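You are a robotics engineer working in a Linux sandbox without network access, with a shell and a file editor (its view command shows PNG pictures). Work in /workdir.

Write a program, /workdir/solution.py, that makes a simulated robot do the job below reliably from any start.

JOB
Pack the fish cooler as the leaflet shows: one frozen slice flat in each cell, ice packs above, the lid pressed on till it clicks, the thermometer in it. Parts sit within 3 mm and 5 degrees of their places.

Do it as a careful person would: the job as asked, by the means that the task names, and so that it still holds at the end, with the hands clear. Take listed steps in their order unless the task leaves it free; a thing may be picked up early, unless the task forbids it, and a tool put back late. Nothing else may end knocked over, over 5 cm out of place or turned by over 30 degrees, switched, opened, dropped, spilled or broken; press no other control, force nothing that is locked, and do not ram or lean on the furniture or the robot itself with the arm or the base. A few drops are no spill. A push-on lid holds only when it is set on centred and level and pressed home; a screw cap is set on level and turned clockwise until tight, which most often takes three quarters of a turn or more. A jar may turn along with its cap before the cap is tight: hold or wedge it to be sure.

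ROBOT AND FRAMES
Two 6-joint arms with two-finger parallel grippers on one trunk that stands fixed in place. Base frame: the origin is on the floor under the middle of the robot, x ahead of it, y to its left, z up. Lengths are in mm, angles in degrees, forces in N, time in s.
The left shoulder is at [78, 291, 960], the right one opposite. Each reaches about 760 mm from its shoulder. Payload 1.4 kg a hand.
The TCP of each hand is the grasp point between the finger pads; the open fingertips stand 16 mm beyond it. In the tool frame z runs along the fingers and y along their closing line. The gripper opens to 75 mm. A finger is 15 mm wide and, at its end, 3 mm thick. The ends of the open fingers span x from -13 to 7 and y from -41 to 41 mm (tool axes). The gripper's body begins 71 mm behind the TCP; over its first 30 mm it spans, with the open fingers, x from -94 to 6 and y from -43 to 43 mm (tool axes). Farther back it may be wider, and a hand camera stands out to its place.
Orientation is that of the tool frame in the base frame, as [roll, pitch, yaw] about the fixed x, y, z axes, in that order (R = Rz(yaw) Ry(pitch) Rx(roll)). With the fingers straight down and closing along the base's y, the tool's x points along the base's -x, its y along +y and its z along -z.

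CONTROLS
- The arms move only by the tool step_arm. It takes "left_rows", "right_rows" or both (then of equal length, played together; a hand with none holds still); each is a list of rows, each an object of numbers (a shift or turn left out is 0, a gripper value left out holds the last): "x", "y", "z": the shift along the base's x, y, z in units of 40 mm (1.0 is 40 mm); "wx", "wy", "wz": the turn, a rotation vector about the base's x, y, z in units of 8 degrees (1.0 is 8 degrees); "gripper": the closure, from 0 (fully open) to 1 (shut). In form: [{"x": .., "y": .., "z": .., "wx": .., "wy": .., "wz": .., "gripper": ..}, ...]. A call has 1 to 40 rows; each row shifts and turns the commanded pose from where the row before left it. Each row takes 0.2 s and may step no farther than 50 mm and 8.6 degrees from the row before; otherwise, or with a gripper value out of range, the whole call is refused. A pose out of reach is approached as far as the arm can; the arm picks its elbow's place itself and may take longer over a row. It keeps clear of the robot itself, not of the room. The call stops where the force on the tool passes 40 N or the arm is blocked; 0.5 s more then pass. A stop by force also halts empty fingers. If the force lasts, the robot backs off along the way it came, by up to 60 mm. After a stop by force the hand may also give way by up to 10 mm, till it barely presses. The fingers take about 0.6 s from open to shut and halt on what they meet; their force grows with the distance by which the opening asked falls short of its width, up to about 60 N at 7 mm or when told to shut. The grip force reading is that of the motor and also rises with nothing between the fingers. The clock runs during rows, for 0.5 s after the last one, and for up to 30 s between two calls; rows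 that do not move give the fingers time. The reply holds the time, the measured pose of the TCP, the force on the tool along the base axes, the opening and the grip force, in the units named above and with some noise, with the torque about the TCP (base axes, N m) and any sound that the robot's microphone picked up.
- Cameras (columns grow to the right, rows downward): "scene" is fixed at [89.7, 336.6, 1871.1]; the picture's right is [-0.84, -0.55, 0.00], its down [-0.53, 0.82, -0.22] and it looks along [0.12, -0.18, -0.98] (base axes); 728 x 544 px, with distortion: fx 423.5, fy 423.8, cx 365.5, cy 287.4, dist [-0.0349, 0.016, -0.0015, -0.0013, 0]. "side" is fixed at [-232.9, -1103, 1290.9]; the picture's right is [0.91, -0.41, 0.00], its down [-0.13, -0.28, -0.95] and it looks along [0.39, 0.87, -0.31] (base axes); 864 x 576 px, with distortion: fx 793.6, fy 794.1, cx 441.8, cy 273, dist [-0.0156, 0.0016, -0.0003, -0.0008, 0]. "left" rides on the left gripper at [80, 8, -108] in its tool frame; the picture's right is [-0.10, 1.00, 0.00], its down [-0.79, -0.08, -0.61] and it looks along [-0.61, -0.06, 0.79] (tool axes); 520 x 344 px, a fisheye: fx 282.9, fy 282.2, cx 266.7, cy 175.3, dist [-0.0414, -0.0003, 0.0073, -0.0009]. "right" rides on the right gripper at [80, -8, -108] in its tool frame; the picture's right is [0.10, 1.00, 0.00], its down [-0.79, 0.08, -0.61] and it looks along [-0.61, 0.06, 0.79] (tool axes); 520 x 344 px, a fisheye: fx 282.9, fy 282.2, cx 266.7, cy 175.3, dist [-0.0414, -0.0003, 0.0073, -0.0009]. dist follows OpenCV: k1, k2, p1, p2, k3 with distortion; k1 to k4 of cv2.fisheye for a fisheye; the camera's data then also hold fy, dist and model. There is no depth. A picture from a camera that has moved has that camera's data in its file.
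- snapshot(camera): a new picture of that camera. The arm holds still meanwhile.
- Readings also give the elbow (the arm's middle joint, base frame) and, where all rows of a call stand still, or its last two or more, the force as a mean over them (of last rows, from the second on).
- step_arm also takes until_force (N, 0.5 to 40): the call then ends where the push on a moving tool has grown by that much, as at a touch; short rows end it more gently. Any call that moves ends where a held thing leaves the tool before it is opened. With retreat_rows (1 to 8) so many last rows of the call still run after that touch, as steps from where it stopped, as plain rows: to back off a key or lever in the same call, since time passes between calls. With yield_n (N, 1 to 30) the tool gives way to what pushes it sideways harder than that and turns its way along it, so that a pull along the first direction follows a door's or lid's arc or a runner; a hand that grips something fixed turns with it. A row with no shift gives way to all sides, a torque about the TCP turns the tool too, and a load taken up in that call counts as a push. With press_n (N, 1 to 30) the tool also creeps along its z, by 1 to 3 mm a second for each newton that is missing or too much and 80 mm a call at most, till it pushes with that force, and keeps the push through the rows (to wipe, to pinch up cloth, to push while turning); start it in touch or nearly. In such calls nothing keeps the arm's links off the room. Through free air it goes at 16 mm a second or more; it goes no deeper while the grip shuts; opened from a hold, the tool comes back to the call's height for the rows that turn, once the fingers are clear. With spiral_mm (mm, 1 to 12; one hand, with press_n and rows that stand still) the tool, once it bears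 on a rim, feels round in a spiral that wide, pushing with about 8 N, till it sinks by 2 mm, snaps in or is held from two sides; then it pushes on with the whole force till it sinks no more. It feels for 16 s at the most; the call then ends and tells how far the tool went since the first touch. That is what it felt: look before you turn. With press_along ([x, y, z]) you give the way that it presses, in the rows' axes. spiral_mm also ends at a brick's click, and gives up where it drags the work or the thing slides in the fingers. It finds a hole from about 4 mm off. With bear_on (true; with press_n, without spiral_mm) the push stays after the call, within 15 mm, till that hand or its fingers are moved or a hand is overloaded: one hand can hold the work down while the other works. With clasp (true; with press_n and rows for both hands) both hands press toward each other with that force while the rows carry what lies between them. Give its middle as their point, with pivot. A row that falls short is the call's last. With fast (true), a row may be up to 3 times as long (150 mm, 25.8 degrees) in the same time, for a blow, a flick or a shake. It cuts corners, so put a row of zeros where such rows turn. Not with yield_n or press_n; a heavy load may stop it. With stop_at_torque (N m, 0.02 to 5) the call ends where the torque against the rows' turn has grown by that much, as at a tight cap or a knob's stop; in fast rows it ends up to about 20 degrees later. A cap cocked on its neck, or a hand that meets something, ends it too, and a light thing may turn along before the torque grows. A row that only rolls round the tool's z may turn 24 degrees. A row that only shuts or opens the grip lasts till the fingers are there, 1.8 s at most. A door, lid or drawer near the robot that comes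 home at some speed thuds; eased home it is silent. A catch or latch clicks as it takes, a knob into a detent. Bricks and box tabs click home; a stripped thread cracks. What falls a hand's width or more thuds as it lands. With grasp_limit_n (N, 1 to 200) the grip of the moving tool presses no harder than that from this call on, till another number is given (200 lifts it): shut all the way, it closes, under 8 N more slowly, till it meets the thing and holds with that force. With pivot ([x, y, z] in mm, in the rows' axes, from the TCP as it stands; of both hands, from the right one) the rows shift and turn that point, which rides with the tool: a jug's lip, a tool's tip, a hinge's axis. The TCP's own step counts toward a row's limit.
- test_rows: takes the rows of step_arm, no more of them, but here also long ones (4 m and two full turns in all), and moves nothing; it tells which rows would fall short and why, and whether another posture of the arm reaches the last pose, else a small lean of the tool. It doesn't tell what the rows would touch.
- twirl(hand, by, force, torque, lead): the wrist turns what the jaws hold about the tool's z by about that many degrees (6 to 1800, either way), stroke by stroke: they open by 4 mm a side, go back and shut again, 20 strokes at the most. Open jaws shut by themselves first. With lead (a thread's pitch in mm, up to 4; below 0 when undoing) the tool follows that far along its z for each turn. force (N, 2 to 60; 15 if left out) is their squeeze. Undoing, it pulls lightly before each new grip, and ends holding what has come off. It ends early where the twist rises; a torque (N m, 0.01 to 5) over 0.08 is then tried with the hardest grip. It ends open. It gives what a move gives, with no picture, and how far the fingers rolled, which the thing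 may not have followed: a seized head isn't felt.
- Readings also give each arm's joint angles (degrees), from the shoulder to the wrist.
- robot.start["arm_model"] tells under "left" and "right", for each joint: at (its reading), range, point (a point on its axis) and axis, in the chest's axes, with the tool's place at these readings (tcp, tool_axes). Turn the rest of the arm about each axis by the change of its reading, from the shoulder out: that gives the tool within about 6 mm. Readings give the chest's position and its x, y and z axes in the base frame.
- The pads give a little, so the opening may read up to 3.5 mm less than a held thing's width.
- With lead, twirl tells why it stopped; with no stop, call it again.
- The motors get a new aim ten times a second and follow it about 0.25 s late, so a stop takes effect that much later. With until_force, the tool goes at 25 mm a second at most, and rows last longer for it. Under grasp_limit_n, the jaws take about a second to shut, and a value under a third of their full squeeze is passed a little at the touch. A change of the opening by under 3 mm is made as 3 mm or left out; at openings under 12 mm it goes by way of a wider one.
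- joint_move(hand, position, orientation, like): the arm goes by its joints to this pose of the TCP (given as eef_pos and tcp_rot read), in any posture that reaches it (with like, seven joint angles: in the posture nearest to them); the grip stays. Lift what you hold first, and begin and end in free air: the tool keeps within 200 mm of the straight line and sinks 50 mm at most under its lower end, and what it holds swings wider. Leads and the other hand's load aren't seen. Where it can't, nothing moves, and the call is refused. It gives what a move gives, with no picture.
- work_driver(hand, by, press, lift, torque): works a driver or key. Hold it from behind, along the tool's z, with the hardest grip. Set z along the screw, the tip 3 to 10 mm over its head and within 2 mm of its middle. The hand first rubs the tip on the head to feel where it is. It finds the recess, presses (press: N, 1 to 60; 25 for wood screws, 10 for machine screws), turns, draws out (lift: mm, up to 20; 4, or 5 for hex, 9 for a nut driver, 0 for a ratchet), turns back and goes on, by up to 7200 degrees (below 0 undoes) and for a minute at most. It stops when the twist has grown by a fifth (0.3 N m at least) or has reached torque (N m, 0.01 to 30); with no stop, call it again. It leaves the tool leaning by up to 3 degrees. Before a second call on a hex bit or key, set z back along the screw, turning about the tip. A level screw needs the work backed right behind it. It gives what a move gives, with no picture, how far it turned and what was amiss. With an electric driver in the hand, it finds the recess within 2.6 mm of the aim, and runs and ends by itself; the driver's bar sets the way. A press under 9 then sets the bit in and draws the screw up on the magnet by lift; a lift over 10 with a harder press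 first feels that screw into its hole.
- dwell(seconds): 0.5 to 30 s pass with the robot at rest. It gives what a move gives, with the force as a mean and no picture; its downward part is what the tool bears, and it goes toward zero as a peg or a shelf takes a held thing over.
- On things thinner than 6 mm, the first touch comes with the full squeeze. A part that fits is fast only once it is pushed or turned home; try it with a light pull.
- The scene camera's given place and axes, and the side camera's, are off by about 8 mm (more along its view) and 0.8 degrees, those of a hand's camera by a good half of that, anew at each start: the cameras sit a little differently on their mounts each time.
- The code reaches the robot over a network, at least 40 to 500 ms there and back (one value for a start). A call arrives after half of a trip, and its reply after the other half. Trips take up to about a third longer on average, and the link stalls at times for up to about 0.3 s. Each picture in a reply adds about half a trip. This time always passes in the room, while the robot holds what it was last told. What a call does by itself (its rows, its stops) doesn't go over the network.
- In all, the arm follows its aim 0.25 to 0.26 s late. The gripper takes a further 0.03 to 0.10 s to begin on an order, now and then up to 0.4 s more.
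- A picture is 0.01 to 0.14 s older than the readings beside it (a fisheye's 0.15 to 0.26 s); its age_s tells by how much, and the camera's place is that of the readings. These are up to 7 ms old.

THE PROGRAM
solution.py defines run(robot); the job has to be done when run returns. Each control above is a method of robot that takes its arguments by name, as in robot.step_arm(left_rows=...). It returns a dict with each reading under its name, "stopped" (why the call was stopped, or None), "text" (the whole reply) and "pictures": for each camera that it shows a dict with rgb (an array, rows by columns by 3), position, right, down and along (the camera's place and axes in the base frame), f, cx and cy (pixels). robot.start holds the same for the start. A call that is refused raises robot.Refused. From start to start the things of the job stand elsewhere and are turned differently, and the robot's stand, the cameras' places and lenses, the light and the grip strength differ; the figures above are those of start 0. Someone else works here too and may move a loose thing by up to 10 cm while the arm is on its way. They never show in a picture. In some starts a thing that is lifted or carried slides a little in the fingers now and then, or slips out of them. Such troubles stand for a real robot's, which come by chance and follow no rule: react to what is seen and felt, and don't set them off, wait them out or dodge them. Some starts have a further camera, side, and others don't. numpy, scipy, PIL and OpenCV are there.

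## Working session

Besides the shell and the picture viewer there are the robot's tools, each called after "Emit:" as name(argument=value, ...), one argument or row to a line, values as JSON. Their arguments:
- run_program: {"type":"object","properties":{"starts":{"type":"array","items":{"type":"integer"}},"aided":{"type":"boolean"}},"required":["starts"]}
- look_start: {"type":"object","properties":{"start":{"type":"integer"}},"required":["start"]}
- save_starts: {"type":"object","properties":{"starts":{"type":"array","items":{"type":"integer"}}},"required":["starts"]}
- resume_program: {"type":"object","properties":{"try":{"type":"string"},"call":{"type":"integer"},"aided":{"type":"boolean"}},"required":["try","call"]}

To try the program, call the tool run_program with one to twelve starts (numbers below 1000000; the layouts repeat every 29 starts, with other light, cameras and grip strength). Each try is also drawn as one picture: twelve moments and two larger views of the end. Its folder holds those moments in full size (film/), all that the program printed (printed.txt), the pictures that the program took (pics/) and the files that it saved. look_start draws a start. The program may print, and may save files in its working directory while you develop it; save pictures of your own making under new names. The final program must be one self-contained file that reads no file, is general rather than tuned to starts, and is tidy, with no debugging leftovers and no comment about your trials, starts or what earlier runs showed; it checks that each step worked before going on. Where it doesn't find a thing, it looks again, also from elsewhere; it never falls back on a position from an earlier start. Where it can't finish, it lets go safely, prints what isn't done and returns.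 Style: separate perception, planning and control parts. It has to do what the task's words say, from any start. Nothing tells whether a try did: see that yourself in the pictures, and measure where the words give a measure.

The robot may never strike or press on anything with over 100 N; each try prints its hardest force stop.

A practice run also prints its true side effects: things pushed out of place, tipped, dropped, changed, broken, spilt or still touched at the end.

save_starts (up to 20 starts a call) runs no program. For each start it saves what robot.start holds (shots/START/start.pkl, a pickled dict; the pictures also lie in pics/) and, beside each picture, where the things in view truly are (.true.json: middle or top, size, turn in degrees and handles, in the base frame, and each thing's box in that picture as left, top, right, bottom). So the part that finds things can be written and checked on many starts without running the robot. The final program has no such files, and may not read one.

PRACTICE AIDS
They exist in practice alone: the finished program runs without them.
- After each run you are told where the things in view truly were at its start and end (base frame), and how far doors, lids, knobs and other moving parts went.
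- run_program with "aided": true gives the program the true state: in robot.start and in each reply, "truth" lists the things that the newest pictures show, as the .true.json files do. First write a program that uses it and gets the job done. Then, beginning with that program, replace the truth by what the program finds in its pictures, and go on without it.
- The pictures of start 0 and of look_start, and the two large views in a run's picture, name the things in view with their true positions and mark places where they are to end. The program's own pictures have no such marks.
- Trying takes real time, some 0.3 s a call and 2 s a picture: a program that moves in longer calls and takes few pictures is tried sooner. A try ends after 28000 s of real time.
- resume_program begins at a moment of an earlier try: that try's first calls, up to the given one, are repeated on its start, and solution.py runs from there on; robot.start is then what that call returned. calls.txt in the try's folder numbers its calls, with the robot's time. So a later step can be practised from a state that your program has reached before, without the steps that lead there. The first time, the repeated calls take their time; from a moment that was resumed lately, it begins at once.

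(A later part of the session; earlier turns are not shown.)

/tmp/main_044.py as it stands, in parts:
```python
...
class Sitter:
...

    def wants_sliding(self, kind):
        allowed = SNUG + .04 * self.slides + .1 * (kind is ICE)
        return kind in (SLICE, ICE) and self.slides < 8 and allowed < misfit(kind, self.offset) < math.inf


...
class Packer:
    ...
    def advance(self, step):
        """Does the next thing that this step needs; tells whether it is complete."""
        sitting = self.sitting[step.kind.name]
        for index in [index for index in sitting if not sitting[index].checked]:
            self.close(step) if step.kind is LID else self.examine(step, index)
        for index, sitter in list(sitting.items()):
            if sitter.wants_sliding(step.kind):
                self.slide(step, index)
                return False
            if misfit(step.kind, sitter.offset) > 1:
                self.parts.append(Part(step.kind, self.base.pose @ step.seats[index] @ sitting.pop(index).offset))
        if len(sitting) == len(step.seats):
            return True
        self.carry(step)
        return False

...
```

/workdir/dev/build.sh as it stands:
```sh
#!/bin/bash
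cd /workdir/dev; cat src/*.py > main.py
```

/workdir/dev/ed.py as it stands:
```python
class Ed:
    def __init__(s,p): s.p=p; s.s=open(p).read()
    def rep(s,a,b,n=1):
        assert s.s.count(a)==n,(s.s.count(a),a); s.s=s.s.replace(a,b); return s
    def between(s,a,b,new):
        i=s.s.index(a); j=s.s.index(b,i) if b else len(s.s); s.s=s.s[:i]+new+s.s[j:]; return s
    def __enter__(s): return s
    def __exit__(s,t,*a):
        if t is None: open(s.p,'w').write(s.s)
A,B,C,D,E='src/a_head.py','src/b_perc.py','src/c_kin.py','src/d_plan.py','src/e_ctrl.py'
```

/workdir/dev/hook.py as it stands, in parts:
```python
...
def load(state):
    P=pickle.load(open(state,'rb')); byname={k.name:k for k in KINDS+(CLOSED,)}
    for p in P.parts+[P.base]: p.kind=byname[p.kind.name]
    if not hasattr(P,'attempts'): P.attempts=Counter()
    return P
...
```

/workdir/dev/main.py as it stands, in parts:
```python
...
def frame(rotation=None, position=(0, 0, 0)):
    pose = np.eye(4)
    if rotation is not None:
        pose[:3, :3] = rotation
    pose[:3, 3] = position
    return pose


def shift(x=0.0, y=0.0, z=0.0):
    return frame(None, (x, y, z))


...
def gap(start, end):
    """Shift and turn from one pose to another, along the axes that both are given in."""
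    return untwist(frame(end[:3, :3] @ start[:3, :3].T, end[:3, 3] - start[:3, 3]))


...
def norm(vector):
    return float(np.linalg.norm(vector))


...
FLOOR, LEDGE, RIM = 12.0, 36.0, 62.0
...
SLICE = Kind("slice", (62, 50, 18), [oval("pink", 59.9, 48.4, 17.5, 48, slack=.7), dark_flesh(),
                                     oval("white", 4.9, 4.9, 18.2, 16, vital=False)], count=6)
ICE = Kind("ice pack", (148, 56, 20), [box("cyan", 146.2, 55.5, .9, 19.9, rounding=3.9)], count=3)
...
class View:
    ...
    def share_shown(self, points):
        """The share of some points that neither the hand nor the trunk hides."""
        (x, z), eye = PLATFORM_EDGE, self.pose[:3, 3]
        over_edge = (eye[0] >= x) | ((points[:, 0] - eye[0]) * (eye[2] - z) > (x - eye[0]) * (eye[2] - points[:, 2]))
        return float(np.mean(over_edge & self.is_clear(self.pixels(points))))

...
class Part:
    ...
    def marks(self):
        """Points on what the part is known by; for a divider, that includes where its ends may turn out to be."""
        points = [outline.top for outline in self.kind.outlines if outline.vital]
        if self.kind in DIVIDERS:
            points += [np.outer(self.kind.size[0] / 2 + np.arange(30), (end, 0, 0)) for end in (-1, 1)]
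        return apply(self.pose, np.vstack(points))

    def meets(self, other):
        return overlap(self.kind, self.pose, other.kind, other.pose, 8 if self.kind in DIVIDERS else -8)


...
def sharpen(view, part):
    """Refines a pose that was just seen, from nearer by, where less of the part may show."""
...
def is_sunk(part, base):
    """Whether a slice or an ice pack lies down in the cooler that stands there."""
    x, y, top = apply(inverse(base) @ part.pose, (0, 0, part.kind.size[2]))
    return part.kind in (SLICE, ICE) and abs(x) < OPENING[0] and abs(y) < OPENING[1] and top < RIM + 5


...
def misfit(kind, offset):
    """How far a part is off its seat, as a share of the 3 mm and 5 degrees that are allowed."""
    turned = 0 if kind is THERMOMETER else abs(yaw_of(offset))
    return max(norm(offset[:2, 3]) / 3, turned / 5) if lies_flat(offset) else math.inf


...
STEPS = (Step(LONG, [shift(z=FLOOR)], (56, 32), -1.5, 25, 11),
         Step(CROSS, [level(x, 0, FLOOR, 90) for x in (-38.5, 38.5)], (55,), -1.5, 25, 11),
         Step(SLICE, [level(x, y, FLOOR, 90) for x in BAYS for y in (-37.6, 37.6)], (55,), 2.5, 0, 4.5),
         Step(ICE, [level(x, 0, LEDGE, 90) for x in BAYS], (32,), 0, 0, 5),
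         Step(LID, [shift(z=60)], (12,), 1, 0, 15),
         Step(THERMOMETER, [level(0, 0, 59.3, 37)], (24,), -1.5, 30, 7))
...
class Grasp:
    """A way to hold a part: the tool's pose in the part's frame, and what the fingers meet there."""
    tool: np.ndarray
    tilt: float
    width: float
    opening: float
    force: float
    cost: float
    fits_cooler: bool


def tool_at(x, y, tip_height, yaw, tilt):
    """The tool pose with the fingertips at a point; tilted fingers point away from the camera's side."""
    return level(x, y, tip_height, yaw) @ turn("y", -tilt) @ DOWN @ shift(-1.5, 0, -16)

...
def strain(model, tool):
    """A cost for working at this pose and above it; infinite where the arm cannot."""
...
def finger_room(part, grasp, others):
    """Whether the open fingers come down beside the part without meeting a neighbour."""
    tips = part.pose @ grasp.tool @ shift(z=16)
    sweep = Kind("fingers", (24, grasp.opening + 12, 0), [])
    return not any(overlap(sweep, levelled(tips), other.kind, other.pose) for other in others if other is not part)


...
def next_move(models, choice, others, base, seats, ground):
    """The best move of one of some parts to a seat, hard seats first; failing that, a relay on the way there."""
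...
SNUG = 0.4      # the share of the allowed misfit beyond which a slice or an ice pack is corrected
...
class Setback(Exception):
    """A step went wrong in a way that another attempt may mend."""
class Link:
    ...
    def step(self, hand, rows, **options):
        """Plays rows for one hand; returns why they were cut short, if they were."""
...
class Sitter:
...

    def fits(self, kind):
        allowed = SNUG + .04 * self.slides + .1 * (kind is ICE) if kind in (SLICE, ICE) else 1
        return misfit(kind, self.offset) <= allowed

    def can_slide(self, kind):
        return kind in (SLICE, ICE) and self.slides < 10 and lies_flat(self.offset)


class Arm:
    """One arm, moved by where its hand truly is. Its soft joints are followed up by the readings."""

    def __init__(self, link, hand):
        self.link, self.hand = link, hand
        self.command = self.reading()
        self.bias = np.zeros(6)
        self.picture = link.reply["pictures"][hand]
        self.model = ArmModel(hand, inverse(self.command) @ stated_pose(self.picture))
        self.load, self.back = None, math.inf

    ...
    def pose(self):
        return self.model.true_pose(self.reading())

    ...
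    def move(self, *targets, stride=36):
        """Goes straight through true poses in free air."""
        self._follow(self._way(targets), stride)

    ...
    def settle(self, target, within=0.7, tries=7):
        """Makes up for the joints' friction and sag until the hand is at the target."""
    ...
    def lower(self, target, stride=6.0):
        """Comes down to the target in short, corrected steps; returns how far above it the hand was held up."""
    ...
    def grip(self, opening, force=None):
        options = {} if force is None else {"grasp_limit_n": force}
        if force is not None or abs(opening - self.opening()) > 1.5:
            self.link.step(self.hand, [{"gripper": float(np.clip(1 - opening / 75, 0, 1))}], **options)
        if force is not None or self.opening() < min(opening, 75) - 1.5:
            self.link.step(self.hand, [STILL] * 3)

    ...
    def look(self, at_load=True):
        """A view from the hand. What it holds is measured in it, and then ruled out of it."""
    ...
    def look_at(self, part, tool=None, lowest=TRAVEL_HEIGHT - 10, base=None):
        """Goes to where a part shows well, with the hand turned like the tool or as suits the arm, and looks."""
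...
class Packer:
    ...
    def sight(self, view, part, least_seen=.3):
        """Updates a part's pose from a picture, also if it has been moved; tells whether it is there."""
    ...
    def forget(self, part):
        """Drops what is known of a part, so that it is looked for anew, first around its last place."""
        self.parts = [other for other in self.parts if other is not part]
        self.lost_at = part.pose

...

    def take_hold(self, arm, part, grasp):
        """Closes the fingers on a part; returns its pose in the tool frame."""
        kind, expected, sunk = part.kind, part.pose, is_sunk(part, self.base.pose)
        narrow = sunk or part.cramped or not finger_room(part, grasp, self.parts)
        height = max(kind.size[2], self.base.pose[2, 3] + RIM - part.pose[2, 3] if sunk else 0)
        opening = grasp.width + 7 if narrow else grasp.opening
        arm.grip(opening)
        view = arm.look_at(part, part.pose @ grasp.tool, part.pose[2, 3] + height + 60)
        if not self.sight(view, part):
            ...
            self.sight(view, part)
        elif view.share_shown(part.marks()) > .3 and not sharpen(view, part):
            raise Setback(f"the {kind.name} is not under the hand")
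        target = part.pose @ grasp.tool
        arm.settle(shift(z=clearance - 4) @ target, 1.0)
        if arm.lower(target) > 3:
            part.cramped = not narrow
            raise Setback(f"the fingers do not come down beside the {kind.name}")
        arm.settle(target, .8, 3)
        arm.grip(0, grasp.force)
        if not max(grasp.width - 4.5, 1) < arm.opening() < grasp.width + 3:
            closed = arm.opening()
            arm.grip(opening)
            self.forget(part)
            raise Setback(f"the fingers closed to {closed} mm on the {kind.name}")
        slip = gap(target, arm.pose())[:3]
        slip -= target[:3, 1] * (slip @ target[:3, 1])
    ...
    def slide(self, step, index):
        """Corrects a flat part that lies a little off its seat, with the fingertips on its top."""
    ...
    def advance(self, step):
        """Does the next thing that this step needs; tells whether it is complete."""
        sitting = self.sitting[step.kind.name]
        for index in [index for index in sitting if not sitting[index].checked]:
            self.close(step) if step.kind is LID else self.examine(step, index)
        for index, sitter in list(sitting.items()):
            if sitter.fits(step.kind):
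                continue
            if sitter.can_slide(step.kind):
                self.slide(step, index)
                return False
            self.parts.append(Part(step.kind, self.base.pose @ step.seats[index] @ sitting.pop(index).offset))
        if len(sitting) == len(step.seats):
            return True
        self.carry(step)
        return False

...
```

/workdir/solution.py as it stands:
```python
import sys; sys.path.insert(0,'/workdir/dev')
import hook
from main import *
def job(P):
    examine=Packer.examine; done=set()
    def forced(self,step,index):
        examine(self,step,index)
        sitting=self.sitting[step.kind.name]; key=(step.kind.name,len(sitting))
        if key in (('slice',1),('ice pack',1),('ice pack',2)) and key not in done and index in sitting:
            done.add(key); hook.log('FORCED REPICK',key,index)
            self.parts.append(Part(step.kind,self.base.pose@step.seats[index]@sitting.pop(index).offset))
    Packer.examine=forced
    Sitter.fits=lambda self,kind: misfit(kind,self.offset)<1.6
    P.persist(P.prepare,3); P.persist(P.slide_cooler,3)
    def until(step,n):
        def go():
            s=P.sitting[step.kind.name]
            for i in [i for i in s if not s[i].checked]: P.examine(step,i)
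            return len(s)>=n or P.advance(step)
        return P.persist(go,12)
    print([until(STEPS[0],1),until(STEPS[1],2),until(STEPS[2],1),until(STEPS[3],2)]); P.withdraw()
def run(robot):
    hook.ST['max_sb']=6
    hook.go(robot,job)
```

```bash
cd /workdir/dev; export OMP_NUM_THREADS=1 OPENBLAS_NUM_THREADS=1; cp -r src src_050; python3 - <<'EOF'
from ed import *
with Ed(E) as e:
    e.between('    def fits(self, kind):','\n\nclass Arm:','''    def wants_sliding(self, kind):
        allowed = SNUG + .04 * self.slides + .1 * (kind is ICE)
        return kind in (SLICE, ICE) and self.slides < 10 and allowed < misfit(kind, self.offset) < math.inf
''')
    e.rep('''            if sitter.fits(step.kind):
                continue
            if sitter.can_slide(step.kind):
                self.slide(step, index)
                return False
            self.parts.append(''','''            if sitter.wants_sliding(step.kind):
                self.slide(step, index)
                return False
            if misfit(step.kind, sitter.offset) > 1:
                self.parts.append(''')
    e.between('    def take_hold(self, arm, part, grasp):','''        arm.settle(target, .8, 3)''','''    def hover(self, arm, part, grasp, sunk):
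        """Brings the fingertips just over a part, or over the rim of the cooler that it is sunk in, by sight."""
        kind, expected = part.kind, part.pose
        height = self.base.pose[2, 3] + RIM - part.pose[2, 3] if sunk else kind.size[2]
        view = arm.look_at(part, part.pose @ grasp.tool, part.pose[2, 3] + height + 60)
        if not self.sight(view, part):
            self.forget(part)
            raise Setback(f"the {kind.name} is not where it was")
        change = gap(expected, part.pose)
        if norm(change[:2]) > 25 or abs(change[5]) > 25 or strain(arm.model, part.pose @ grasp.tool) == math.inf:
            raise Setback(f"the {kind.name} does not lie as expected")
        clearance = height - grasp.tip_height() + 10
        arm.move(shift(z=clearance) @ part.pose @ grasp.tool)
        arm.settle(shift(z=clearance) @ part.pose @ grasp.tool, 1.5)
        view = arm.look()
        if sunk:
            self.sight(view, part)
        elif view.share_shown(part.marks()) > .3 and not sharpen(view, part):
            raise Setback(f"the {kind.name} is not under the hand")
        arm.settle(shift(z=clearance - 4) @ part.pose @ grasp.tool, 1.0)

    def take_hold(self, arm, part, grasp):
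        """Closes the fingers on a part; returns its pose in the tool frame."""
        kind, sunk = part.kind, is_sunk(part, self.base.pose)
        narrow = sunk or part.cramped or not finger_room(part, grasp, self.parts)
        opening = grasp.width + 7 if narrow else grasp.opening
        arm.grip(opening)
        self.hover(arm, part, grasp, sunk)
        target = part.pose @ grasp.tool
        if sunk:
            # The fingers thicken upwards: they go deep enough into a cell only when they are close to the part.
            arm.lower(shift(z=kind.size[2] - 4 - grasp.tip_height()) @ target)
            arm.grip(grasp.width + 2)
        if arm.lower(target) > 3:
            part.cramped = not narrow
            raise Setback(f"the fingers do not come down beside the {kind.name}")
''')
with Ed(D) as e:
    e.rep('''    fits_cooler: bool

''','''    fits_cooler: bool

    def tip_height(self):
        return (self.tool @ shift(z=16))[2, 3]

''')
EOF
bash build.sh; awk 'length>120' main.py | wc -l; python3 -c "import main"; diff /tmp/main_044.py main.py | grep -c '^[<>]'; sed -n '/^class Sitter/,/^class Arm/p;/    def hover/,/    def place/p;/    def advance/,/    def persist/p' main.py; python3 - <<'EOF'
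import ast,re,collections
s=open('main.py').read(); t=ast.parse(s)
names=[n.name for n in ast.walk(t) if isinstance(n,(ast.FunctionDef,ast.ClassDef))]+[x.id for n in t.body if isinstance(n,ast.Assign) for x in ast.walk(n.targets[0]) if isinstance(x,ast.Name)]
print('unused',[n for n in set(names) if len(re.findall(r'\b'+n+r'\b',s))<2])
EOF
```

```text
0
119
class Sitter:
    """A part on its seat: its pose in the seat's frame, the hand and grasp that set it there, and its checks.

    The lead is how far past the seat it is slid, to make up for what earlier slides fell short by.
    """
    offset: np.ndarray
    hand: str
    tool: np.ndarray
    checked: bool = False
    slides: int = 0
    lead: tuple = (0.0, 0.0)

    def wants_sliding(self, kind):
        allowed = SNUG + .04 * self.slides + .1 * (kind is ICE)
        return kind in (SLICE, ICE) and self.slides < 10 and allowed < misfit(kind, self.offset) < math.inf


class Arm:
    def hover(self, arm, part, grasp, sunk):
        """Brings the fingertips just over a part, or over the rim of the cooler that it is sunk in, by sight."""
        kind, expected = part.kind, part.pose
        height = self.base.pose[2, 3] + RIM - part.pose[2, 3] if sunk else kind.size[2]
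        view = arm.look_at(part, part.pose @ grasp.tool, part.pose[2, 3] + height + 60)
        if not self.sight(view, part):
            self.forget(part)
            raise Setback(f"the {kind.name} is not where it was")
        change = gap(expected, part.pose)
        if norm(change[:2]) > 25 or abs(change[5]) > 25 or strain(arm.model, part.pose @ grasp.tool) == math.inf:
            raise Setback(f"the {kind.name} does not lie as expected")
        clearance = height - grasp.tip_height() + 10
        arm.move(shift(z=clearance) @ part.pose @ grasp.tool)
        arm.settle(shift(z=clearance) @ part.pose @ grasp.tool, 1.5)
        view = arm.look()
        if sunk:
            self.sight(view, part)
        elif view.share_shown(part.marks()) > .3 and not sharpen(view, part):
            raise Setback(f"the {kind.name} is not under the hand")
        arm.settle(shift(z=clearance - 4) @ part.pose @ grasp.tool, 1.0)

    def take_hold(self, arm, part, grasp):
        """Closes the fingers on a part; returns its pose in the tool frame."""
        kind, sunk = part.kind, is_sunk(part, self.base.pose)
        narrow = sunk or part.cramped or not finger_room(part, grasp, self.parts)
        opening = grasp.width + 7 if narrow else grasp.opening
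        arm.grip(opening)
        self.hover(arm, part, grasp, sunk)
        target = part.pose @ grasp.tool
        if sunk:
            # The fingers thicken upwards: they go deep enough into a cell only when they are close to the part.
            arm.lower(shift(z=kind.size[2] - 4 - grasp.tip_height()) @ target)
            arm.grip(grasp.width + 2)
        if arm.lower(target) > 3:
            part.cramped = not narrow
            raise Setback(f"the fingers do not come down beside the {kind.name}")
        arm.settle(target, .8, 3)
        arm.grip(0, grasp.force)
        if not max(grasp.width - 4.5, 1) < arm.opening() < grasp.width + 3:
            closed = arm.opening()
            arm.grip(opening)
            self.forget(part)
            raise Setback(f"the fingers closed to {closed} mm on the {kind.name}")
        slip = gap(target, arm.pose())[:3]
        slip -= target[:3, 1] * (slip @ target[:3, 1])
        return inverse(shift(*slip) @ target) @ part.pose

    def pick(self, arm, part, grasp):
        held = self.take_hold(arm, part, grasp)
        arm.load = Load(part.kind, held, grasp, levelled(arm.pose() @ held, part.pose[2, 3]))
        self.parts.remove(part)
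        grasped_at = arm.pose()[2, 3]
        arm.rise(50, 8)
        if arm.pose()[2, 3] < grasped_at + 22:
            raise Setback(f"the {part.kind.name} does not come free")

    def place(self, arm, step, goal):
    def advance(self, step):
        """Does the next thing that this step needs; tells whether it is complete."""
        sitting = self.sitting[step.kind.name]
        for index in [index for index in sitting if not sitting[index].checked]:
            self.close(step) if step.kind is LID else self.examine(step, index)
        for index, sitter in list(sitting.items()):
            if sitter.wants_sliding(step.kind):
                self.slide(step, index)
                return False
            if misfit(step.kind, sitter.offset) > 1:
                self.parts.append(Part(step.kind, self.base.pose @ step.seats[index] @ sitting.pop(index).offset))
        if len(sitting) == len(step.seats):
            return True
        self.carry(step)
        return False

    def persist(self, attempt, tries):
unused ['run']
```

```bash
cd /workdir/dev; export OMP_NUM_THREADS=1 OPENBLAS_NUM_THREADS=1; cat > z51.py <<'EOF'
import hook,main,builtins,symtable,pickle
from main import *
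src=open('main.py').read()
def walk(t):
    for s in t.get_symbols():
        if s.is_global() and s.is_referenced() and not hasattr(main,s.get_name()) and not hasattr(builtins,s.get_name()): print('undefined',s.get_name(),t.get_name())
    for c in t.get_children(): walk(c)
walk(symtable.symtable(src,'m','exec'))
from unittest.mock import MagicMock
for st in ('../runs/050_start320/state_296.pkl','../runs/050_start320/state_242.pkl'):
    try: P=hook.load(st)
    except FileNotFoundError as e: print(e); continue
    choice=[p for p in P.parts if p.kind is SLICE]; choice=[p for p in choice if p.meets(P.base)] or choice
    m=next_move(P.models,choice,P.parts,P.base.pose,dict(enumerate(STEPS[2].seats)),P.ground)
    arm=MagicMock(); arm.model=P.models[m.hand]; arm.lower.return_value=0; arm.opening.return_value=49; arm.pose.return_value=m.part.pose@m.grasp.tool
    arm.look.return_value.share_shown.return_value=0; P.sight=lambda *a:True
    P.take_hold(arm,m.part,m.grasp)
    print(is_sunk(m.part,P.base.pose),[(c[0],round(float((c[1][0]@shift(z=16))[2,3]),1) if c[0] in('move','settle','lower') else c[1][0]) for c in arm.method_calls if c[0] in('move','settle','lower','grip')])
EOF
python3 z51.py; cp main.py /workdir/solution.py; cp main.py /tmp/main_051.py; cp -r src src_051; grep -n "open(\|pickle\|truth\|import hook" /workdir/solution.py
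```

```text
undefined side top
undefined x top
undefined y top
undefined z top
undefined radius top
undefined askew top
undefined grasp top
True [('grip', 57), ('move', 811.5), ('settle', 811.5), ('settle', 807.5), ('lower', 766.3), ('grip', 52), ('lower', 763.6), ('settle', 763.6), ('grip', 0)]
False [('grip', 66), ('move', 772.0), ('settle', 772.0), ('settle', 768.0), ('lower', 755.3), ('settle', 755.3), ('grip', 0)]
```

Emit:
run_program(
  starts=[1102,1103,1105,1109,1113,1119,1120,1121,1123,1125,1127,1129],
)

```text
start 1102: the program ran to its end; ended at 1526 s after 965 calls; force stops 0; side effects: none; picture: runs/051_start1102/film.png
truly, at the start (base frame, mm): blue cooler base middle [415.0, 180.0, 771.0], turned -90.0 degrees; long divider middle [314.0, 478.0, 756.0], turned -89.0 degrees; cross divider middle [273.0, 523.0, 765.0], turned -89.0 degrees; cross divider middle [233.0, 523.0, 765.0], turned -89.0 degrees; frozen fish slice middle [249.0, -39.0, 753.0], turned -78.0 degrees; frozen fish slice middle [256.0, -130.0, 753.0], turned -92.0 degrees; frozen fish slice middle [256.0, -243.0, 753.0], turned 120.0 degrees; frozen fish slice middle [331.0, -32.0, 753.0], turned -95.0 degrees; frozen fish slice middle [338.0, -124.0, 753.0], turned -81.0 degrees; frozen fish slice middle [346.0, -215.0, 753.0], turned 90.0 degrees; ice pack middle [461.0, -22.0, 754.0], turned -86.0 degrees; ice pack middle [468.0, -114.0, 754.0], turned -86.0 degrees; ice pack middle [475.0, -206.0, 754.0], turned -86.0 degrees; round thermometer middle [255.0, 388.0, 761.0], turned -89.0 degrees; white cooler lid middle [442.0, 480.0, 762.0], turned -89.0 degrees; right fish tray middle [382.0, -121.0, 745.0], turned -86.0 degrees
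truly, at the end (base frame, mm): blue cooler base middle [415.0, 182.0, 771.0], turned -90.0 degrees; long divider middle [415.0, 181.0, 764.0], turned 90.0 degrees; cross divider middle [415.0, 143.0, 773.0], turned 180.0 degrees; cross divider middle [416.0, 221.0, 773.0], turned 180.0 degrees; frozen fish slice middle [454.0, 106.0, 761.0], turned -90.0 degrees; frozen fish slice middle [377.0, 259.0, 761.0], turned -91.0 degrees; frozen fish slice middle [453.0, 258.0, 761.0], turned 90.0 degrees; frozen fish slice middle [454.0, 183.0, 761.0], turned -90.0 degrees; frozen fish slice middle [377.0, 183.0, 761.0], turned -91.0 degrees; frozen fish slice middle [377.0, 106.0, 761.0], turned 90.0 degrees; ice pack middle [415.0, 182.0, 786.0], turned -90.0 degrees; ice pack middle [415.0, 259.0, 786.0], turned -90.0 degrees; ice pack middle [414.0, 106.0, 786.0], turned -90.0 degrees; round thermometer middle [414.0, 182.0, 813.0], turned -91.0 degrees; white cooler lid middle [415.0, 182.0, 816.0], turned -90.0 degrees; left fish tray middle [373.0, 479.0, 752.0], turned -89.0 degrees
The cooler is packed.

start 1103: the program ran to its end; ended at 1398 s after 960 calls; force stops 0; side effects: none; picture: runs/051_start1103/film.png
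truly, at the start (base frame, mm): blue cooler base middle [406.0, 290.0, 771.0], turned 172.0 degrees; long divider middle [332.0, 580.0, 756.0], turned -90.0 degrees; cross divider middle [292.0, 625.0, 765.0], turned -90.0 degrees; cross divider middle [252.0, 625.0, 765.0], turned -90.0 degrees; frozen fish slice middle [258.0, 89.0, 753.0], turned -86.0 degrees; frozen fish slice middle [262.0, 13.0, 753.0], turned -4.0 degrees; frozen fish slice middle [246.0, -95.0, 753.0], turned -91.0 degrees; frozen fish slice middle [341.0, 84.0, 753.0], turned -103.0 degrees; frozen fish slice middle [335.0, -8.0, 753.0], turned -89.0 degrees; frozen fish slice middle [330.0, -99.0, 753.0], turned 82.0 degrees; ice pack middle [471.0, 76.0, 754.0], turned -94.0 degrees; ice pack middle [465.0, -16.0, 754.0], turned -94.0 degrees; ice pack middle [459.0, -108.0, 754.0], turned -94.0 degrees; round thermometer middle [272.0, 490.0, 761.0], turned -90.0 degrees; white cooler lid middle [460.0, 580.0, 762.0], turned -90.0 degrees; left fish tray middle [392.0, 580.0, 752.0], turned -90.0 degrees
truly, at the end (base frame, mm): blue cooler base middle [407.0, 290.0, 771.0], turned 171.0 degrees; long divider middle [407.0, 289.0, 764.0], turned 172.0 degrees; cross divider middle [444.0, 283.0, 773.0], turned -99.0 degrees; cross divider middle [368.0, 295.0, 773.0], turned -99.0 degrees; frozen fish slice middle [325.0, 265.0, 761.0], turned -8.0 degrees; frozen fish slice middle [488.0, 315.0, 761.0], turned -9.0 degrees; frozen fish slice middle [338.0, 339.0, 761.0], turned 171.0 degrees; frozen fish slice middle [413.0, 328.0, 761.0], turned 172.0 degrees; frozen fish slice middle [476.0, 240.0, 761.0], turned -9.0 degrees; frozen fish slice middle [401.0, 252.0, 761.0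], turned 171.0 degrees; ice pack middle [482.0, 280.0, 786.0], turned -8.0 degrees; ice pack middle [406.0, 291.0, 786.0], turned -8.0 degrees; ice pack middle [330.0, 302.0, 786.0], turned -8.0 degrees; round thermometer middle [408.0, 290.0, 813.0], turned 171.0 degrees; white cooler lid middle [407.0, 290.0, 816.0], turned -9.0 degrees; left fish tray middle [392.0, 580.0, 752.0], turned -90.0 degrees
Setback: the left hand was stopped (stopped in row 9 (left hand): the held thing left the tool; the commanded pose is now the measured one).
The cooler is packed.

start 1105: the program ran to its end; ended at 1513 s after 1191 calls; force stops 0; side effects: none; picture: runs/051_start1105/film.png
truly, at the start (base frame, mm): blue cooler base middle [525.0, 175.0, 771.0], turned -96.0 degrees; long divider middle [413.0, 478.0, 756.0], turned -91.0 degrees; cross divider middle [374.0, 524.0, 765.0], turned -91.0 degrees; cross divider middle [334.0, 525.0, 765.0], turned -91.0 degrees; frozen fish slice middle [351.0, -60.0, 753.0], turned -79.0 degrees; frozen fish slice middle [357.0, -151.0, 753.0], turned -93.0 degrees; frozen fish slice middle [362.0, -243.0, 753.0], turned -84.0 degrees; frozen fish slice middle [434.0, -55.0, 753.0], turned -96.0 degrees; frozen fish slice middle [439.0, -147.0, 753.0], turned -82.0 degrees; frozen fish slice middle [446.0, -238.0, 753.0], turned 89.0 degrees; ice pack middle [564.0, -47.0, 754.0], turned -87.0 degrees; ice pack middle [570.0, -139.0, 754.0], turned -87.0 degrees; ice pack middle [575.0, -230.0, 754.0], turned -87.0 degrees; round thermometer middle [351.0, 390.0, 761.0], turned -91.0 degrees; white cooler lid middle [541.0, 475.0, 762.0], turned -91.0 degrees; left fish tray middle [473.0, 477.0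, 752.0], turned -91.0 degrees
truly, at the end (base frame, mm): blue cooler base middle [525.0, 171.0, 771.0], turned -96.0 degrees; long divider middle [525.0, 171.0, 764.0], turned -96.0 degrees; cross divider middle [522.0, 132.0, 773.0], turned 174.0 degrees; cross divider middle [530.0, 210.0, 773.0], turned 174.0 degrees; frozen fish slice middle [480.0, 99.0, 761.0], turned -96.0 degrees; frozen fish slice middle [488.0, 176.0, 761.0], turned -96.0 degrees; frozen fish slice middle [563.0, 167.0, 761.0], turned -96.0 degrees; frozen fish slice middle [556.0, 92.0, 761.0], turned -96.0 degrees; frozen fish slice middle [495.0, 250.0, 761.0], turned -96.0 degrees; frozen fish slice middle [572.0, 243.0, 761.0], turned 84.0 degrees; ice pack middle [518.0, 95.0, 786.0], turned -96.0 degrees; ice pack middle [526.0, 171.0, 786.0], turned -96.0 degrees; ice pack middle [534.0, 247.0, 786.0], turned -96.0 degrees; round thermometer middle [526.0, 171.0, 813.0], turned -97.0 degrees; white cooler lid middle [525.0, 171.0, 816.0], turned -96.0 degrees; left fish tray middle [473.0, 477.0, 752.0], turned -91.0 degrees
Setback: the slice is not under the hand.
Setback: the slice does not lie as expected.
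The cooler is packed.

start 1109: the program ran to its end; ended at 1559 s after 1001 calls; force stops 0; side effects: none; picture: runs/051_start1109/film.png
truly, at the start (base frame, mm): blue cooler base middle [466.0, 123.0, 771.0], turned -80.0 degrees; long divider middle [377.0, 430.0, 756.0], turned -90.0 degrees; cross divider middle [338.0, 475.0, 765.0], turned -90.0 degrees; cross divider middle [298.0, 475.0, 765.0], turned -90.0 degrees; frozen fish slice middle [307.0, -93.0, 753.0], turned -85.0 degrees; frozen fish slice middle [289.0, -189.0, 753.0], turned 178.0 degrees; frozen fish slice middle [298.0, -277.0, 753.0], turned -90.0 degrees; frozen fish slice middle [390.0, -97.0, 753.0], turned -102.0 degrees; frozen fish slice middle [386.0, -189.0, 753.0], turned -88.0 degrees; frozen fish slice middle [382.0, -280.0, 753.0], turned 83.0 degrees; ice pack middle [520.0, -103.0, 754.0], turned -93.0 degrees; ice pack middle [516.0, -195.0, 754.0], turned -93.0 degrees; ice pack middle [511.0, -287.0, 754.0], turned -93.0 degrees; round thermometer middle [317.0, 340.0, 761.0], turned -90.0 degrees; white cooler lid middle [505.0, 429.0, 762.0], turned -90.0 degrees; right fish tray middle [429.0, -191.0, 745.0], turned -93.0 degrees
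truly, at the end (base frame, mm): blue cooler base middle [465.0, 124.0, 771.0], turned -80.0 degrees; long divider middle [465.0, 124.0, 764.0], turned 100.0 degrees; cross divider middle [459.0, 161.0, 773.0], turned -170.0 degrees; cross divider middle [472.0, 86.0, 773.0], turned -170.0 degrees; frozen fish slice middle [502.0, 131.0, 761.0], turned -80.0 degrees; frozen fish slice middle [414.0, 192.0, 761.0], turned -80.0 degrees; frozen fish slice middle [516.0, 55.0, 761.0], turned -80.0 degrees; frozen fish slice middle [489.0, 205.0, 761.0], turned -80.0 degrees; frozen fish slice middle [442.0, 42.0, 761.0], turned -80.0 degrees; frozen fish slice middle [428.0, 118.0, 761.0], turned 100.0 degrees; ice pack middle [478.0, 49.0, 786.0], turned -80.0 degrees; ice pack middle [464.0, 124.0, 786.0], turned -80.0 degrees; ice pack middle [453.0, 200.0, 786.0], turned -80.0 degrees; round thermometer middle [464.0, 124.0, 813.0], turned -80.0 degrees; white cooler lid middle [465.0, 124.0, 816.0], turned -80.0 degrees; left fish tray middle [436.0, 429.0, 752.0], turned -90.0 degrees
The cooler is packed.

start 1113: the program ran to its end; ended at 1234 s after 1046 calls; force stops 0; side effects: none; picture: runs/051_start1113/film.png
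truly, at the start (base frame, mm): blue cooler base middle [470.0, 226.0, 771.0], turned -92.0 degrees; long divider middle [370.0, 529.0, 756.0], turned -91.0 degrees; cross divider middle [331.0, 575.0, 765.0], turned -91.0 degrees; cross divider middle [291.0, 575.0, 765.0], turned -91.0 degrees; frozen fish slice middle [310.0, 21.0, 753.0], turned -83.0 degrees; frozen fish slice middle [308.0, -71.0, 753.0], turned -97.0 degrees; frozen fish slice middle [306.0, -163.0, 753.0], turned -88.0 degrees; frozen fish slice middle [393.0, 19.0, 753.0], turned -100.0 degrees; frozen fish slice middle [391.0, -73.0, 753.0], turned -86.0 degrees; frozen fish slice middle [390.0, -164.0, 753.0], turned 85.0 degrees; ice pack middle [523.0, 17.0, 754.0], turned -91.0 degrees; ice pack middle [521.0, -75.0, 754.0], turned -91.0 degrees; ice pack middle [520.0, -167.0, 754.0], turned -91.0 degrees; round thermometer middle [309.0, 440.0, 761.0], turned -91.0 degrees; white cooler lid middle [498.0, 527.0, 762.0], turned -91.0 degrees; left fish tray middle [430.0, 528.0, 752.0], turned -91.0 degrees
truly, at the end (base frame, mm): blue cooler base middle [471.0, 224.0, 771.0], turned -92.0 degrees; long divider middle [471.0, 225.0, 764.0], turned -92.0 degrees; cross divider middle [470.0, 187.0, 773.0], turned 178.0 degrees; cross divider middle [473.0, 264.0, 773.0], turned 178.0 degrees; frozen fish slice middle [508.0, 223.0, 761.0], turned -92.0 degrees; frozen fish slice middle [506.0, 146.0, 761.0], turned -92.0 degrees; frozen fish slice middle [511.0, 298.0, 761.0], turned -92.0 degrees; frozen fish slice middle [429.0, 149.0, 761.0], turned -92.0 degrees; frozen fish slice middle [434.0, 226.0, 761.0], turned -93.0 degrees; frozen fish slice middle [435.0, 302.0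, 761.0], turned 87.0 degrees; ice pack middle [469.0, 149.0, 786.0], turned -92.0 degrees; ice pack middle [469.0, 224.0, 786.0], turned -92.0 degrees; ice pack middle [475.0, 300.0, 786.0], turned -92.0 degrees; round thermometer middle [471.0, 225.0, 813.0], turned -93.0 degrees; white cooler lid middle [471.0, 224.0, 816.0], turned -93.0 degrees; left fish tray middle [430.0, 528.0, 752.0], turned -91.0 degrees
The cooler is packed.

start 1119: the program ran to its end; ended at 1557 s after 1126 calls; force stops 0; side effects: none; picture: runs/051_start1119/film.png
truly, at the start (base frame, mm): blue cooler base middle [533.0, 288.0, 771.0], turned -89.0 degrees; long divider middle [432.0, 580.0, 756.0], turned -90.0 degrees; cross divider middle [392.0, 625.0, 765.0], turned -90.0 degrees; cross divider middle [352.0, 625.0, 765.0], turned -90.0 degrees; frozen fish slice middle [366.0, 72.0, 753.0], turned -82.0 degrees; frozen fish slice middle [366.0, -20.0, 753.0], turned -96.0 degrees; frozen fish slice middle [366.0, -112.0, 753.0], turned -87.0 degrees; frozen fish slice middle [449.0, 72.0, 753.0], turned -99.0 degrees; frozen fish slice middle [449.0, -20.0, 753.0], turned -85.0 degrees; frozen fish slice middle [449.0, -112.0, 753.0], turned 86.0 degrees; ice pack middle [579.0, 72.0, 754.0], turned -90.0 degrees; ice pack middle [579.0, -20.0, 754.0], turned -90.0 degrees; ice pack middle [579.0, -112.0, 754.0], turned -90.0 degrees; round thermometer middle [372.0, 490.0, 761.0], turned -90.0 degrees; white cooler lid middle [560.0, 580.0, 762.0], turned -90.0 degrees; left fish tray middle [492.0, 580.0, 752.0], turned -90.0 degrees
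truly, at the end (base frame, mm): blue cooler base middle [536.0, 288.0, 771.0], turned -88.0 degrees; long divider middle [537.0, 288.0, 764.0], turned -88.0 degrees; cross divider middle [538.0, 249.0, 773.0], turned -178.0 degrees; cross divider middle [536.0, 327.0, 773.0], turned -178.0 degrees; frozen fish slice middle [501.0, 211.0, 761.0], turned -89.0 degrees; frozen fish slice middle [500.0, 287.0, 761.0], turned -88.0 degrees; frozen fish slice middle [577.0, 211.0, 761.0], turned -88.0 degrees; frozen fish slice middle [497.0, 362.0, 761.0], turned -88.0 degrees; frozen fish slice middle [575.0, 289.0, 761.0], turned -88.0 degrees; frozen fish slice middle [573.0, 364.0, 761.0], turned 92.0 degrees; ice pack middle [540.0, 211.0, 786.0], turned -88.0 degrees; ice pack middle [537.0, 289.0, 786.0], turned -88.0 degrees; ice pack middle [536.0, 364.0, 786.0], turned -88.0 degrees; round thermometer middle [537.0, 288.0, 813.0], turned -89.0 degrees; white cooler lid middle [536.0, 288.0, 816.0], turned -89.0 degrees; left fish tray middle [492.0, 580.0, 752.0], turned -90.0 degrees
Setback: the slice is not under the hand.
Setback: the slice does not lie as expected.
The cooler is packed.

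start 1120: the program ran to its end; ended at 1717 s after 1278 calls; force stops 0; side effects: none; picture: runs/051_start1120/film.png
truly, at the start (base frame, mm): blue cooler base middle [565.0, 230.0, 771.0], turned -90.0 degrees; long divider middle [471.0, 530.0, 756.0], turned -87.0 degrees; cross divider middle [429.0, 572.0, 765.0], turned -87.0 degrees; cross divider middle [389.0, 570.0, 765.0], turned -87.0 degrees; frozen fish slice middle [404.0, 16.0, 753.0], turned -82.0 degrees; frozen fish slice middle [404.0, -76.0, 753.0], turned -96.0 degrees; frozen fish slice middle [404.0, -168.0, 753.0], turned -87.0 degrees; frozen fish slice middle [487.0, 16.0, 753.0], turned -99.0 degrees; frozen fish slice middle [487.0, -76.0, 753.0], turned -85.0 degrees; frozen fish slice middle [488.0, -167.0, 753.0], turned 86.0 degrees; ice pack middle [617.0, 16.0, 754.0], turned -90.0 degrees; ice pack middle [617.0, -76.0, 754.0], turned -90.0 degrees; ice pack middle [617.0, -168.0, 754.0], turned -90.0 degrees; round thermometer middle [416.0, 436.0, 761.0], turned -87.0 degrees; white cooler lid middle [599.0, 537.0, 762.0], turned -87.0 degrees; left fish tray middle [531.0, 533.0, 752.0], turned -87.0 degrees
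truly, at the end (base frame, mm): blue cooler base middle [552.0, 229.0, 771.0], turned -90.0 degrees; long divider middle [552.0, 229.0, 764.0], turned -90.0 degrees; cross divider middle [553.0, 190.0, 773.0], turned -180.0 degrees; cross divider middle [552.0, 268.0, 773.0], turned -180.0 degrees; frozen fish slice middle [515.0, 153.0, 761.0], turned -90.0 degrees; frozen fish slice middle [515.0, 229.0, 761.0], turned -88.0 degrees; frozen fish slice middle [590.0, 305.0, 761.0], turned -90.0 degrees; frozen fish slice middle [514.0, 304.0, 761.0], turned -91.0 degrees; frozen fish slice middle [591.0, 228.0, 761.0], turned -90.0 degrees; frozen fish slice middle [591.0, 153.0, 761.0], turned 91.0 degrees; ice pack middle [552.0, 153.0, 786.0], turned -90.0 degrees; ice pack middle [553.0, 228.0, 786.0], turned -90.0 degrees; ice pack middle [553.0, 305.0, 786.0], turned -90.0 degrees; round thermometer middle [552.0, 229.0, 814.0], turned -91.0 degrees; white cooler lid middle [552.0, 229.0, 817.0], turned -90.0 degrees; left fish tray middle [531.0, 533.0, 752.0], turned -87.0 degrees
Setback: the long divider does not go down into its place.
The cooler is packed.

start 1121: the program ran to its end; ended at 1125 s after 929 calls; force stops 0; side effects: none; picture: runs/051_start1121/film.png
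truly, at the start (base frame, mm): blue cooler base middle [419.0, 277.0, 771.0], turned -88.0 degrees; long divider middle [323.0, 569.0, 756.0], turned -89.0 degrees; cross divider middle [283.0, 614.0, 765.0], turned -89.0 degrees; cross divider middle [243.0, 614.0, 765.0], turned -89.0 degrees; frozen fish slice middle [264.0, 51.0, 753.0], turned -82.0 degrees; frozen fish slice middle [264.0, -41.0, 753.0], turned -96.0 degrees; frozen fish slice middle [265.0, -133.0, 753.0], turned -87.0 degrees; frozen fish slice middle [347.0, 51.0, 753.0], turned -99.0 degrees; frozen fish slice middle [347.0, -41.0, 753.0], turned -85.0 degrees; frozen fish slice middle [348.0, -132.0, 753.0], turned 86.0 degrees; ice pack middle [477.0, 52.0, 754.0], turned -90.0 degrees; ice pack middle [478.0, -40.0, 754.0], turned -90.0 degrees; ice pack middle [478.0, -132.0, 754.0], turned -90.0 degrees; round thermometer middle [264.0, 479.0, 761.0], turned -89.0 degrees; white cooler lid middle [451.0, 571.0, 762.0], turned -89.0 degrees; right fish tray middle [391.0, -40.0, 745.0], turned -90.0 degrees
truly, at the end (base frame, mm): blue cooler base middle [420.0, 276.0, 771.0], turned -88.0 degrees; long divider middle [420.0, 276.0, 764.0], turned -88.0 degrees; cross divider middle [422.0, 237.0, 773.0], turned -178.0 degrees; cross divider middle [419.0, 315.0, 773.0], turned -178.0 degrees; frozen fish slice middle [382.0, 274.0, 761.0], turned -88.0 degrees; frozen fish slice middle [380.0, 352.0, 761.0], turned -87.0 degrees; frozen fish slice middle [454.0, 354.0, 761.0], turned -88.0 degrees; frozen fish slice middle [384.0, 198.0, 761.0], turned -88.0 degrees; frozen fish slice middle [460.0, 201.0, 761.0], turned -88.0 degrees; frozen fish slice middle [459.0, 278.0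, 761.0], turned 92.0 degrees; ice pack middle [423.0, 198.0, 786.0], turned -88.0 degrees; ice pack middle [421.0, 277.0, 786.0], turned -88.0 degrees; ice pack middle [419.0, 352.0, 786.0], turned -88.0 degrees; round thermometer middle [420.0, 277.0, 813.0], turned -88.0 degrees; white cooler lid middle [420.0, 276.0, 816.0], turned -88.0 degrees; left fish tray middle [383.0, 570.0, 752.0], turned -89.0 degrees
Setback: the slice is not under the hand.
Setback: the slice does not lie as expected.
The cooler is packed.

start 1123: the program ran to its end; ended at 151 s after 69 calls; force stops 0; side effects: none; picture: runs/051_start1123/film.png
truly, at the start (base frame, mm): blue cooler base middle [569.0, 308.0, 771.0], turned -94.0 degrees; long divider middle [471.0, 606.0, 756.0], turned -88.0 degrees; cross divider middle [429.0, 649.0, 765.0], turned -88.0 degrees; cross divider middle [389.0, 648.0, 765.0], turned -88.0 degrees; frozen fish slice middle [402.0, 79.0, 753.0], turned -84.0 degrees; frozen fish slice middle [398.0, -13.0, 753.0], turned -98.0 degrees; frozen fish slice middle [395.0, -105.0, 753.0], turned -89.0 degrees; frozen fish slice middle [484.0, 76.0, 753.0], turned -101.0 degrees; frozen fish slice middle [481.0, -16.0, 753.0], turned -87.0 degrees; frozen fish slice middle [479.0, -107.0, 753.0], turned 84.0 degrees; ice pack middle [615.0, 72.0, 754.0], turned -92.0 degrees; ice pack middle [611.0, -20.0, 754.0], turned -92.0 degrees; ice pack middle [608.0, -112.0, 754.0], turned -92.0 degrees; round thermometer middle [415.0, 514.0, 761.0], turned -88.0 degrees; white cooler lid middle [599.0, 612.0, 762.0], turned -88.0 degrees; left fish tray middle [531.0, 609.0, 752.0], turned -88.0 degrees
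truly, at the end (base frame, mm): blue cooler base middle [569.0, 308.0, 771.0], turned -94.0 degrees; long divider middle [471.0, 606.0, 756.0], turned -88.0 degrees; cross divider middle [429.0, 649.0, 765.0], turned -88.0 degrees; cross divider middle [389.0, 648.0, 765.0], turned -88.0 degrees; frozen fish slice middle [402.0, 79.0, 753.0], turned -84.0 degrees; frozen fish slice middle [398.0, -13.0, 753.0], turned -98.0 degrees; frozen fish slice middle [395.0, -105.0, 753.0], turned -89.0 degrees; frozen fish slice middle [484.0, 76.0, 753.0], turned -101.0 degrees; frozen fish slice middle [481.0, -16.0, 753.0], turned -87.0 degrees; frozen fish slice middle [479.0, -107.0, 753.0], turned 84.0 degrees; ice pack middle [615.0, 72.0, 754.0], turned -92.0 degrees; ice pack middle [611.0, -20.0, 754.0], turned -92.0 degrees; ice pack middle [608.0, -112.0, 754.0], turned -92.0 degrees; round thermometer middle [415.0, 514.0, 761.0], turned -88.0 degrees; white cooler lid middle [599.0, 612.0, 762.0], turned -88.0 degrees; left fish tray middle [531.0, 609.0, 752.0], turned -88.0 degrees
Setback: the base is not where it was.
Setback: the base is not where it was.
Setback: the base is not where it was.
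Setback: the base is not where it was.
Setback: the base is not where it was.
Setback: the base is not where it was.
Setback: the base is not where it was.
Setback: the base is not where it was.
Setback: the base is not where it was.
Setback: the base is not where it was.
Setback: the base is not where it was.
Setback: the base is not where it was.
Setback: the base is not where it was.
Not done: long divider, cross divider, slice, ice pack, lid, thermometer.

start 1125: the program ran to its end; ended at 1288 s after 958 calls; force stops 0; side effects: none; picture: runs/051_start1125/film.png
truly, at the start (base frame, mm): blue cooler base middle [408.0, 129.0, 771.0], turned -94.0 degrees; long divider middle [320.0, 429.0, 756.0], turned -88.0 degrees; cross divider middle [279.0, 473.0, 765.0], turned -88.0 degrees; cross divider middle [239.0, 471.0, 765.0], turned -88.0 degrees; frozen fish slice middle [261.0, -97.0, 753.0], turned -82.0 degrees; frozen fish slice middle [254.0, -205.0, 753.0], turned 12.0 degrees; frozen fish slice middle [260.0, -281.0, 753.0], turned -87.0 degrees; frozen fish slice middle [344.0, -97.0, 753.0], turned -99.0 degrees; frozen fish slice middle [343.0, -189.0, 753.0], turned -85.0 degrees; frozen fish slice middle [344.0, -281.0, 753.0], turned 86.0 degrees; ice pack middle [474.0, -98.0, 754.0], turned -90.0 degrees; ice pack middle [474.0, -190.0, 754.0], turned -90.0 degrees; ice pack middle [473.0, -282.0, 754.0], turned -90.0 degrees; round thermometer middle [263.0, 337.0, 761.0], turned -88.0 degrees; white cooler lid middle [448.0, 433.0, 762.0], turned -88.0 degrees; right fish tray middle [387.0, -189.0, 745.0], turned -90.0 degrees
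truly, at the end (base frame, mm): blue cooler base middle [404.0, 132.0, 771.0], turned -95.0 degrees; long divider middle [405.0, 132.0, 764.0], turned 86.0 degrees; cross divider middle [402.0, 93.0, 773.0], turned 175.0 degrees; cross divider middle [408.0, 169.0, 773.0], turned 175.0 degrees; frozen fish slice middle [373.0, 210.0, 761.0], turned -94.0 degrees; frozen fish slice middle [447.0, 206.0, 761.0], turned 85.0 degrees; frozen fish slice middle [362.0, 58.0, 761.0], turned -94.0 degrees; frozen fish slice middle [442.0, 128.0, 761.0], turned -94.0 degrees; frozen fish slice middle [366.0, 135.0, 761.0], turned -94.0 degrees; frozen fish slice middle [435.0, 53.0, 761.0], turned 85.0 degrees; ice pack middle [410.0, 208.0, 786.0], turned -94.0 degrees; ice pack middle [397.0, 56.0, 786.0], turned -94.0 degrees; ice pack middle [404.0, 133.0, 786.0], turned -94.0 degrees; round thermometer middle [405.0, 132.0, 813.0], turned -95.0 degrees; white cooler lid middle [404.0, 132.0, 816.0], turned -94.0 degrees; left fish tray middle [381.0, 431.0, 752.0], turned -88.0 degrees
The cooler is packed.

start 1127: the program ran to its end; ended at 1826 s after 1124 calls; force stops 0; side effects: none; picture: runs/051_start1127/film.png
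truly, at the start (base frame, mm): blue cooler base middle [435.0, 126.0, 771.0], turned -87.0 degrees; long divider middle [332.0, 430.0, 756.0], turned -90.0 degrees; cross divider middle [292.0, 475.0, 765.0], turned -90.0 degrees; cross divider middle [252.0, 475.0, 765.0], turned -90.0 degrees; frozen fish slice middle [257.0, -90.0, 753.0], turned -82.0 degrees; frozen fish slice middle [257.0, -182.0, 753.0], turned -96.0 degrees; frozen fish slice middle [242.0, -267.0, 753.0], turned -177.0 degrees; frozen fish slice middle [340.0, -90.0, 753.0], turned -99.0 degrees; frozen fish slice middle [340.0, -182.0, 753.0], turned -85.0 degrees; frozen fish slice middle [338.0, -249.0, 753.0], turned -91.0 degrees; ice pack middle [471.0, -90.0, 754.0], turned -90.0 degrees; ice pack middle [471.0, -182.0, 754.0], turned -90.0 degrees; ice pack middle [471.0, -274.0, 754.0], turned -90.0 degrees; round thermometer middle [272.0, 340.0, 761.0], turned -90.0 degrees; white cooler lid middle [460.0, 430.0, 762.0], turned -90.0 degrees; left fish tray middle [392.0, 430.0, 752.0], turned -90.0 degrees
truly, at the end (base frame, mm): blue cooler base middle [435.0, 128.0, 771.0], turned -88.0 degrees; long divider middle [436.0, 128.0, 764.0], turned 92.0 degrees; cross divider middle [435.0, 166.0, 773.0], turned -178.0 degrees; cross divider middle [437.0, 90.0, 773.0], turned -178.0 degrees; frozen fish slice middle [394.0, 202.0, 761.0], turned -87.0 degrees; frozen fish slice middle [469.0, 206.0, 761.0], turned -87.0 degrees; frozen fish slice middle [397.0, 127.0, 761.0], turned 93.0 degrees; frozen fish slice middle [473.0, 129.0, 761.0], turned -87.0 degrees; frozen fish slice middle [402.0, 51.0, 761.0], turned -88.0 degrees; frozen fish slice middle [477.0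, 53.0, 761.0], turned -88.0 degrees; ice pack middle [434.0, 204.0, 786.0], turned -88.0 degrees; ice pack middle [437.0, 53.0, 786.0], turned -88.0 degrees; ice pack middle [436.0, 129.0, 786.0], turned -88.0 degrees; round thermometer middle [436.0, 129.0, 813.0], turned -88.0 degrees; white cooler lid middle [435.0, 128.0, 816.0], turned -88.0 degrees; left fish tray middle [392.0, 430.0, 752.0], turned -90.0 degrees
The cooler is packed.

start 1129: the program ran to its end; ended at 1822 s after 1097 calls; force stops 0; side effects: none; picture: runs/051_start1129/film.png
truly, at the start (base frame, mm): blue cooler base middle [504.0, 230.0, 771.0], turned -102.0 degrees; long divider middle [420.0, 539.0, 756.0], turned -87.0 degrees; cross divider middle [377.0, 582.0, 765.0], turned -87.0 degrees; cross divider middle [337.0, 580.0, 765.0], turned -87.0 degrees; frozen fish slice middle [342.0, 2.0, 753.0], turned -81.0 degrees; frozen fish slice middle [344.0, -90.0, 753.0], turned -95.0 degrees; frozen fish slice middle [346.0, -182.0, 753.0], turned -86.0 degrees; frozen fish slice middle [425.0, 3.0, 753.0], turned -98.0 degrees; frozen fish slice middle [427.0, -89.0, 753.0], turned -84.0 degrees; frozen fish slice middle [429.0, -180.0, 753.0], turned 87.0 degrees; ice pack middle [556.0, 6.0, 754.0], turned -89.0 degrees; ice pack middle [557.0, -86.0, 754.0], turned -89.0 degrees; ice pack middle [559.0, -178.0, 754.0], turned -89.0 degrees; round thermometer middle [364.0, 446.0, 761.0], turned -87.0 degrees; white cooler lid middle [547.0, 546.0, 762.0], turned -87.0 degrees; left fish tray middle [479.0, 542.0, 752.0], turned -87.0 degrees
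truly, at the end (base frame, mm): blue cooler base middle [506.0, 229.0, 771.0], turned -103.0 degrees; long divider middle [506.0, 229.0, 764.0], turned -103.0 degrees; cross divider middle [515.0, 266.0, 773.0], turned 167.0 degrees; cross divider middle [499.0, 192.0, 773.0], turned 167.0 degrees; frozen fish slice middle [543.0, 220.0, 761.0], turned -102.0 degrees; frozen fish slice middle [452.0, 162.0, 761.0], turned -103.0 degrees; frozen fish slice middle [559.0, 294.0, 761.0], turned -103.0 degrees; frozen fish slice middle [527.0, 146.0, 761.0], turned -103.0 degrees; frozen fish slice middle [469.0, 237.0, 761.0], turned -103.0 degrees; frozen fish slice middle [486.0, 311.0, 761.0], turned 77.0 degrees; ice pack middle [491.0, 154.0, 786.0], turned -103.0 degrees; ice pack middle [507.0, 228.0, 786.0], turned -103.0 degrees; ice pack middle [524.0, 303.0, 786.0], turned -103.0 degrees; round thermometer middle [506.0, 228.0, 814.0], turned -103.0 degrees; white cooler lid middle [506.0, 229.0, 817.0], turned -103.0 degrees; left fish tray middle [479.0, 542.0, 752.0], turned -87.0 degrees
Setback: the slice is not under the hand.
Setback: the slice does not lie as expected.
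The cooler is packed.
```

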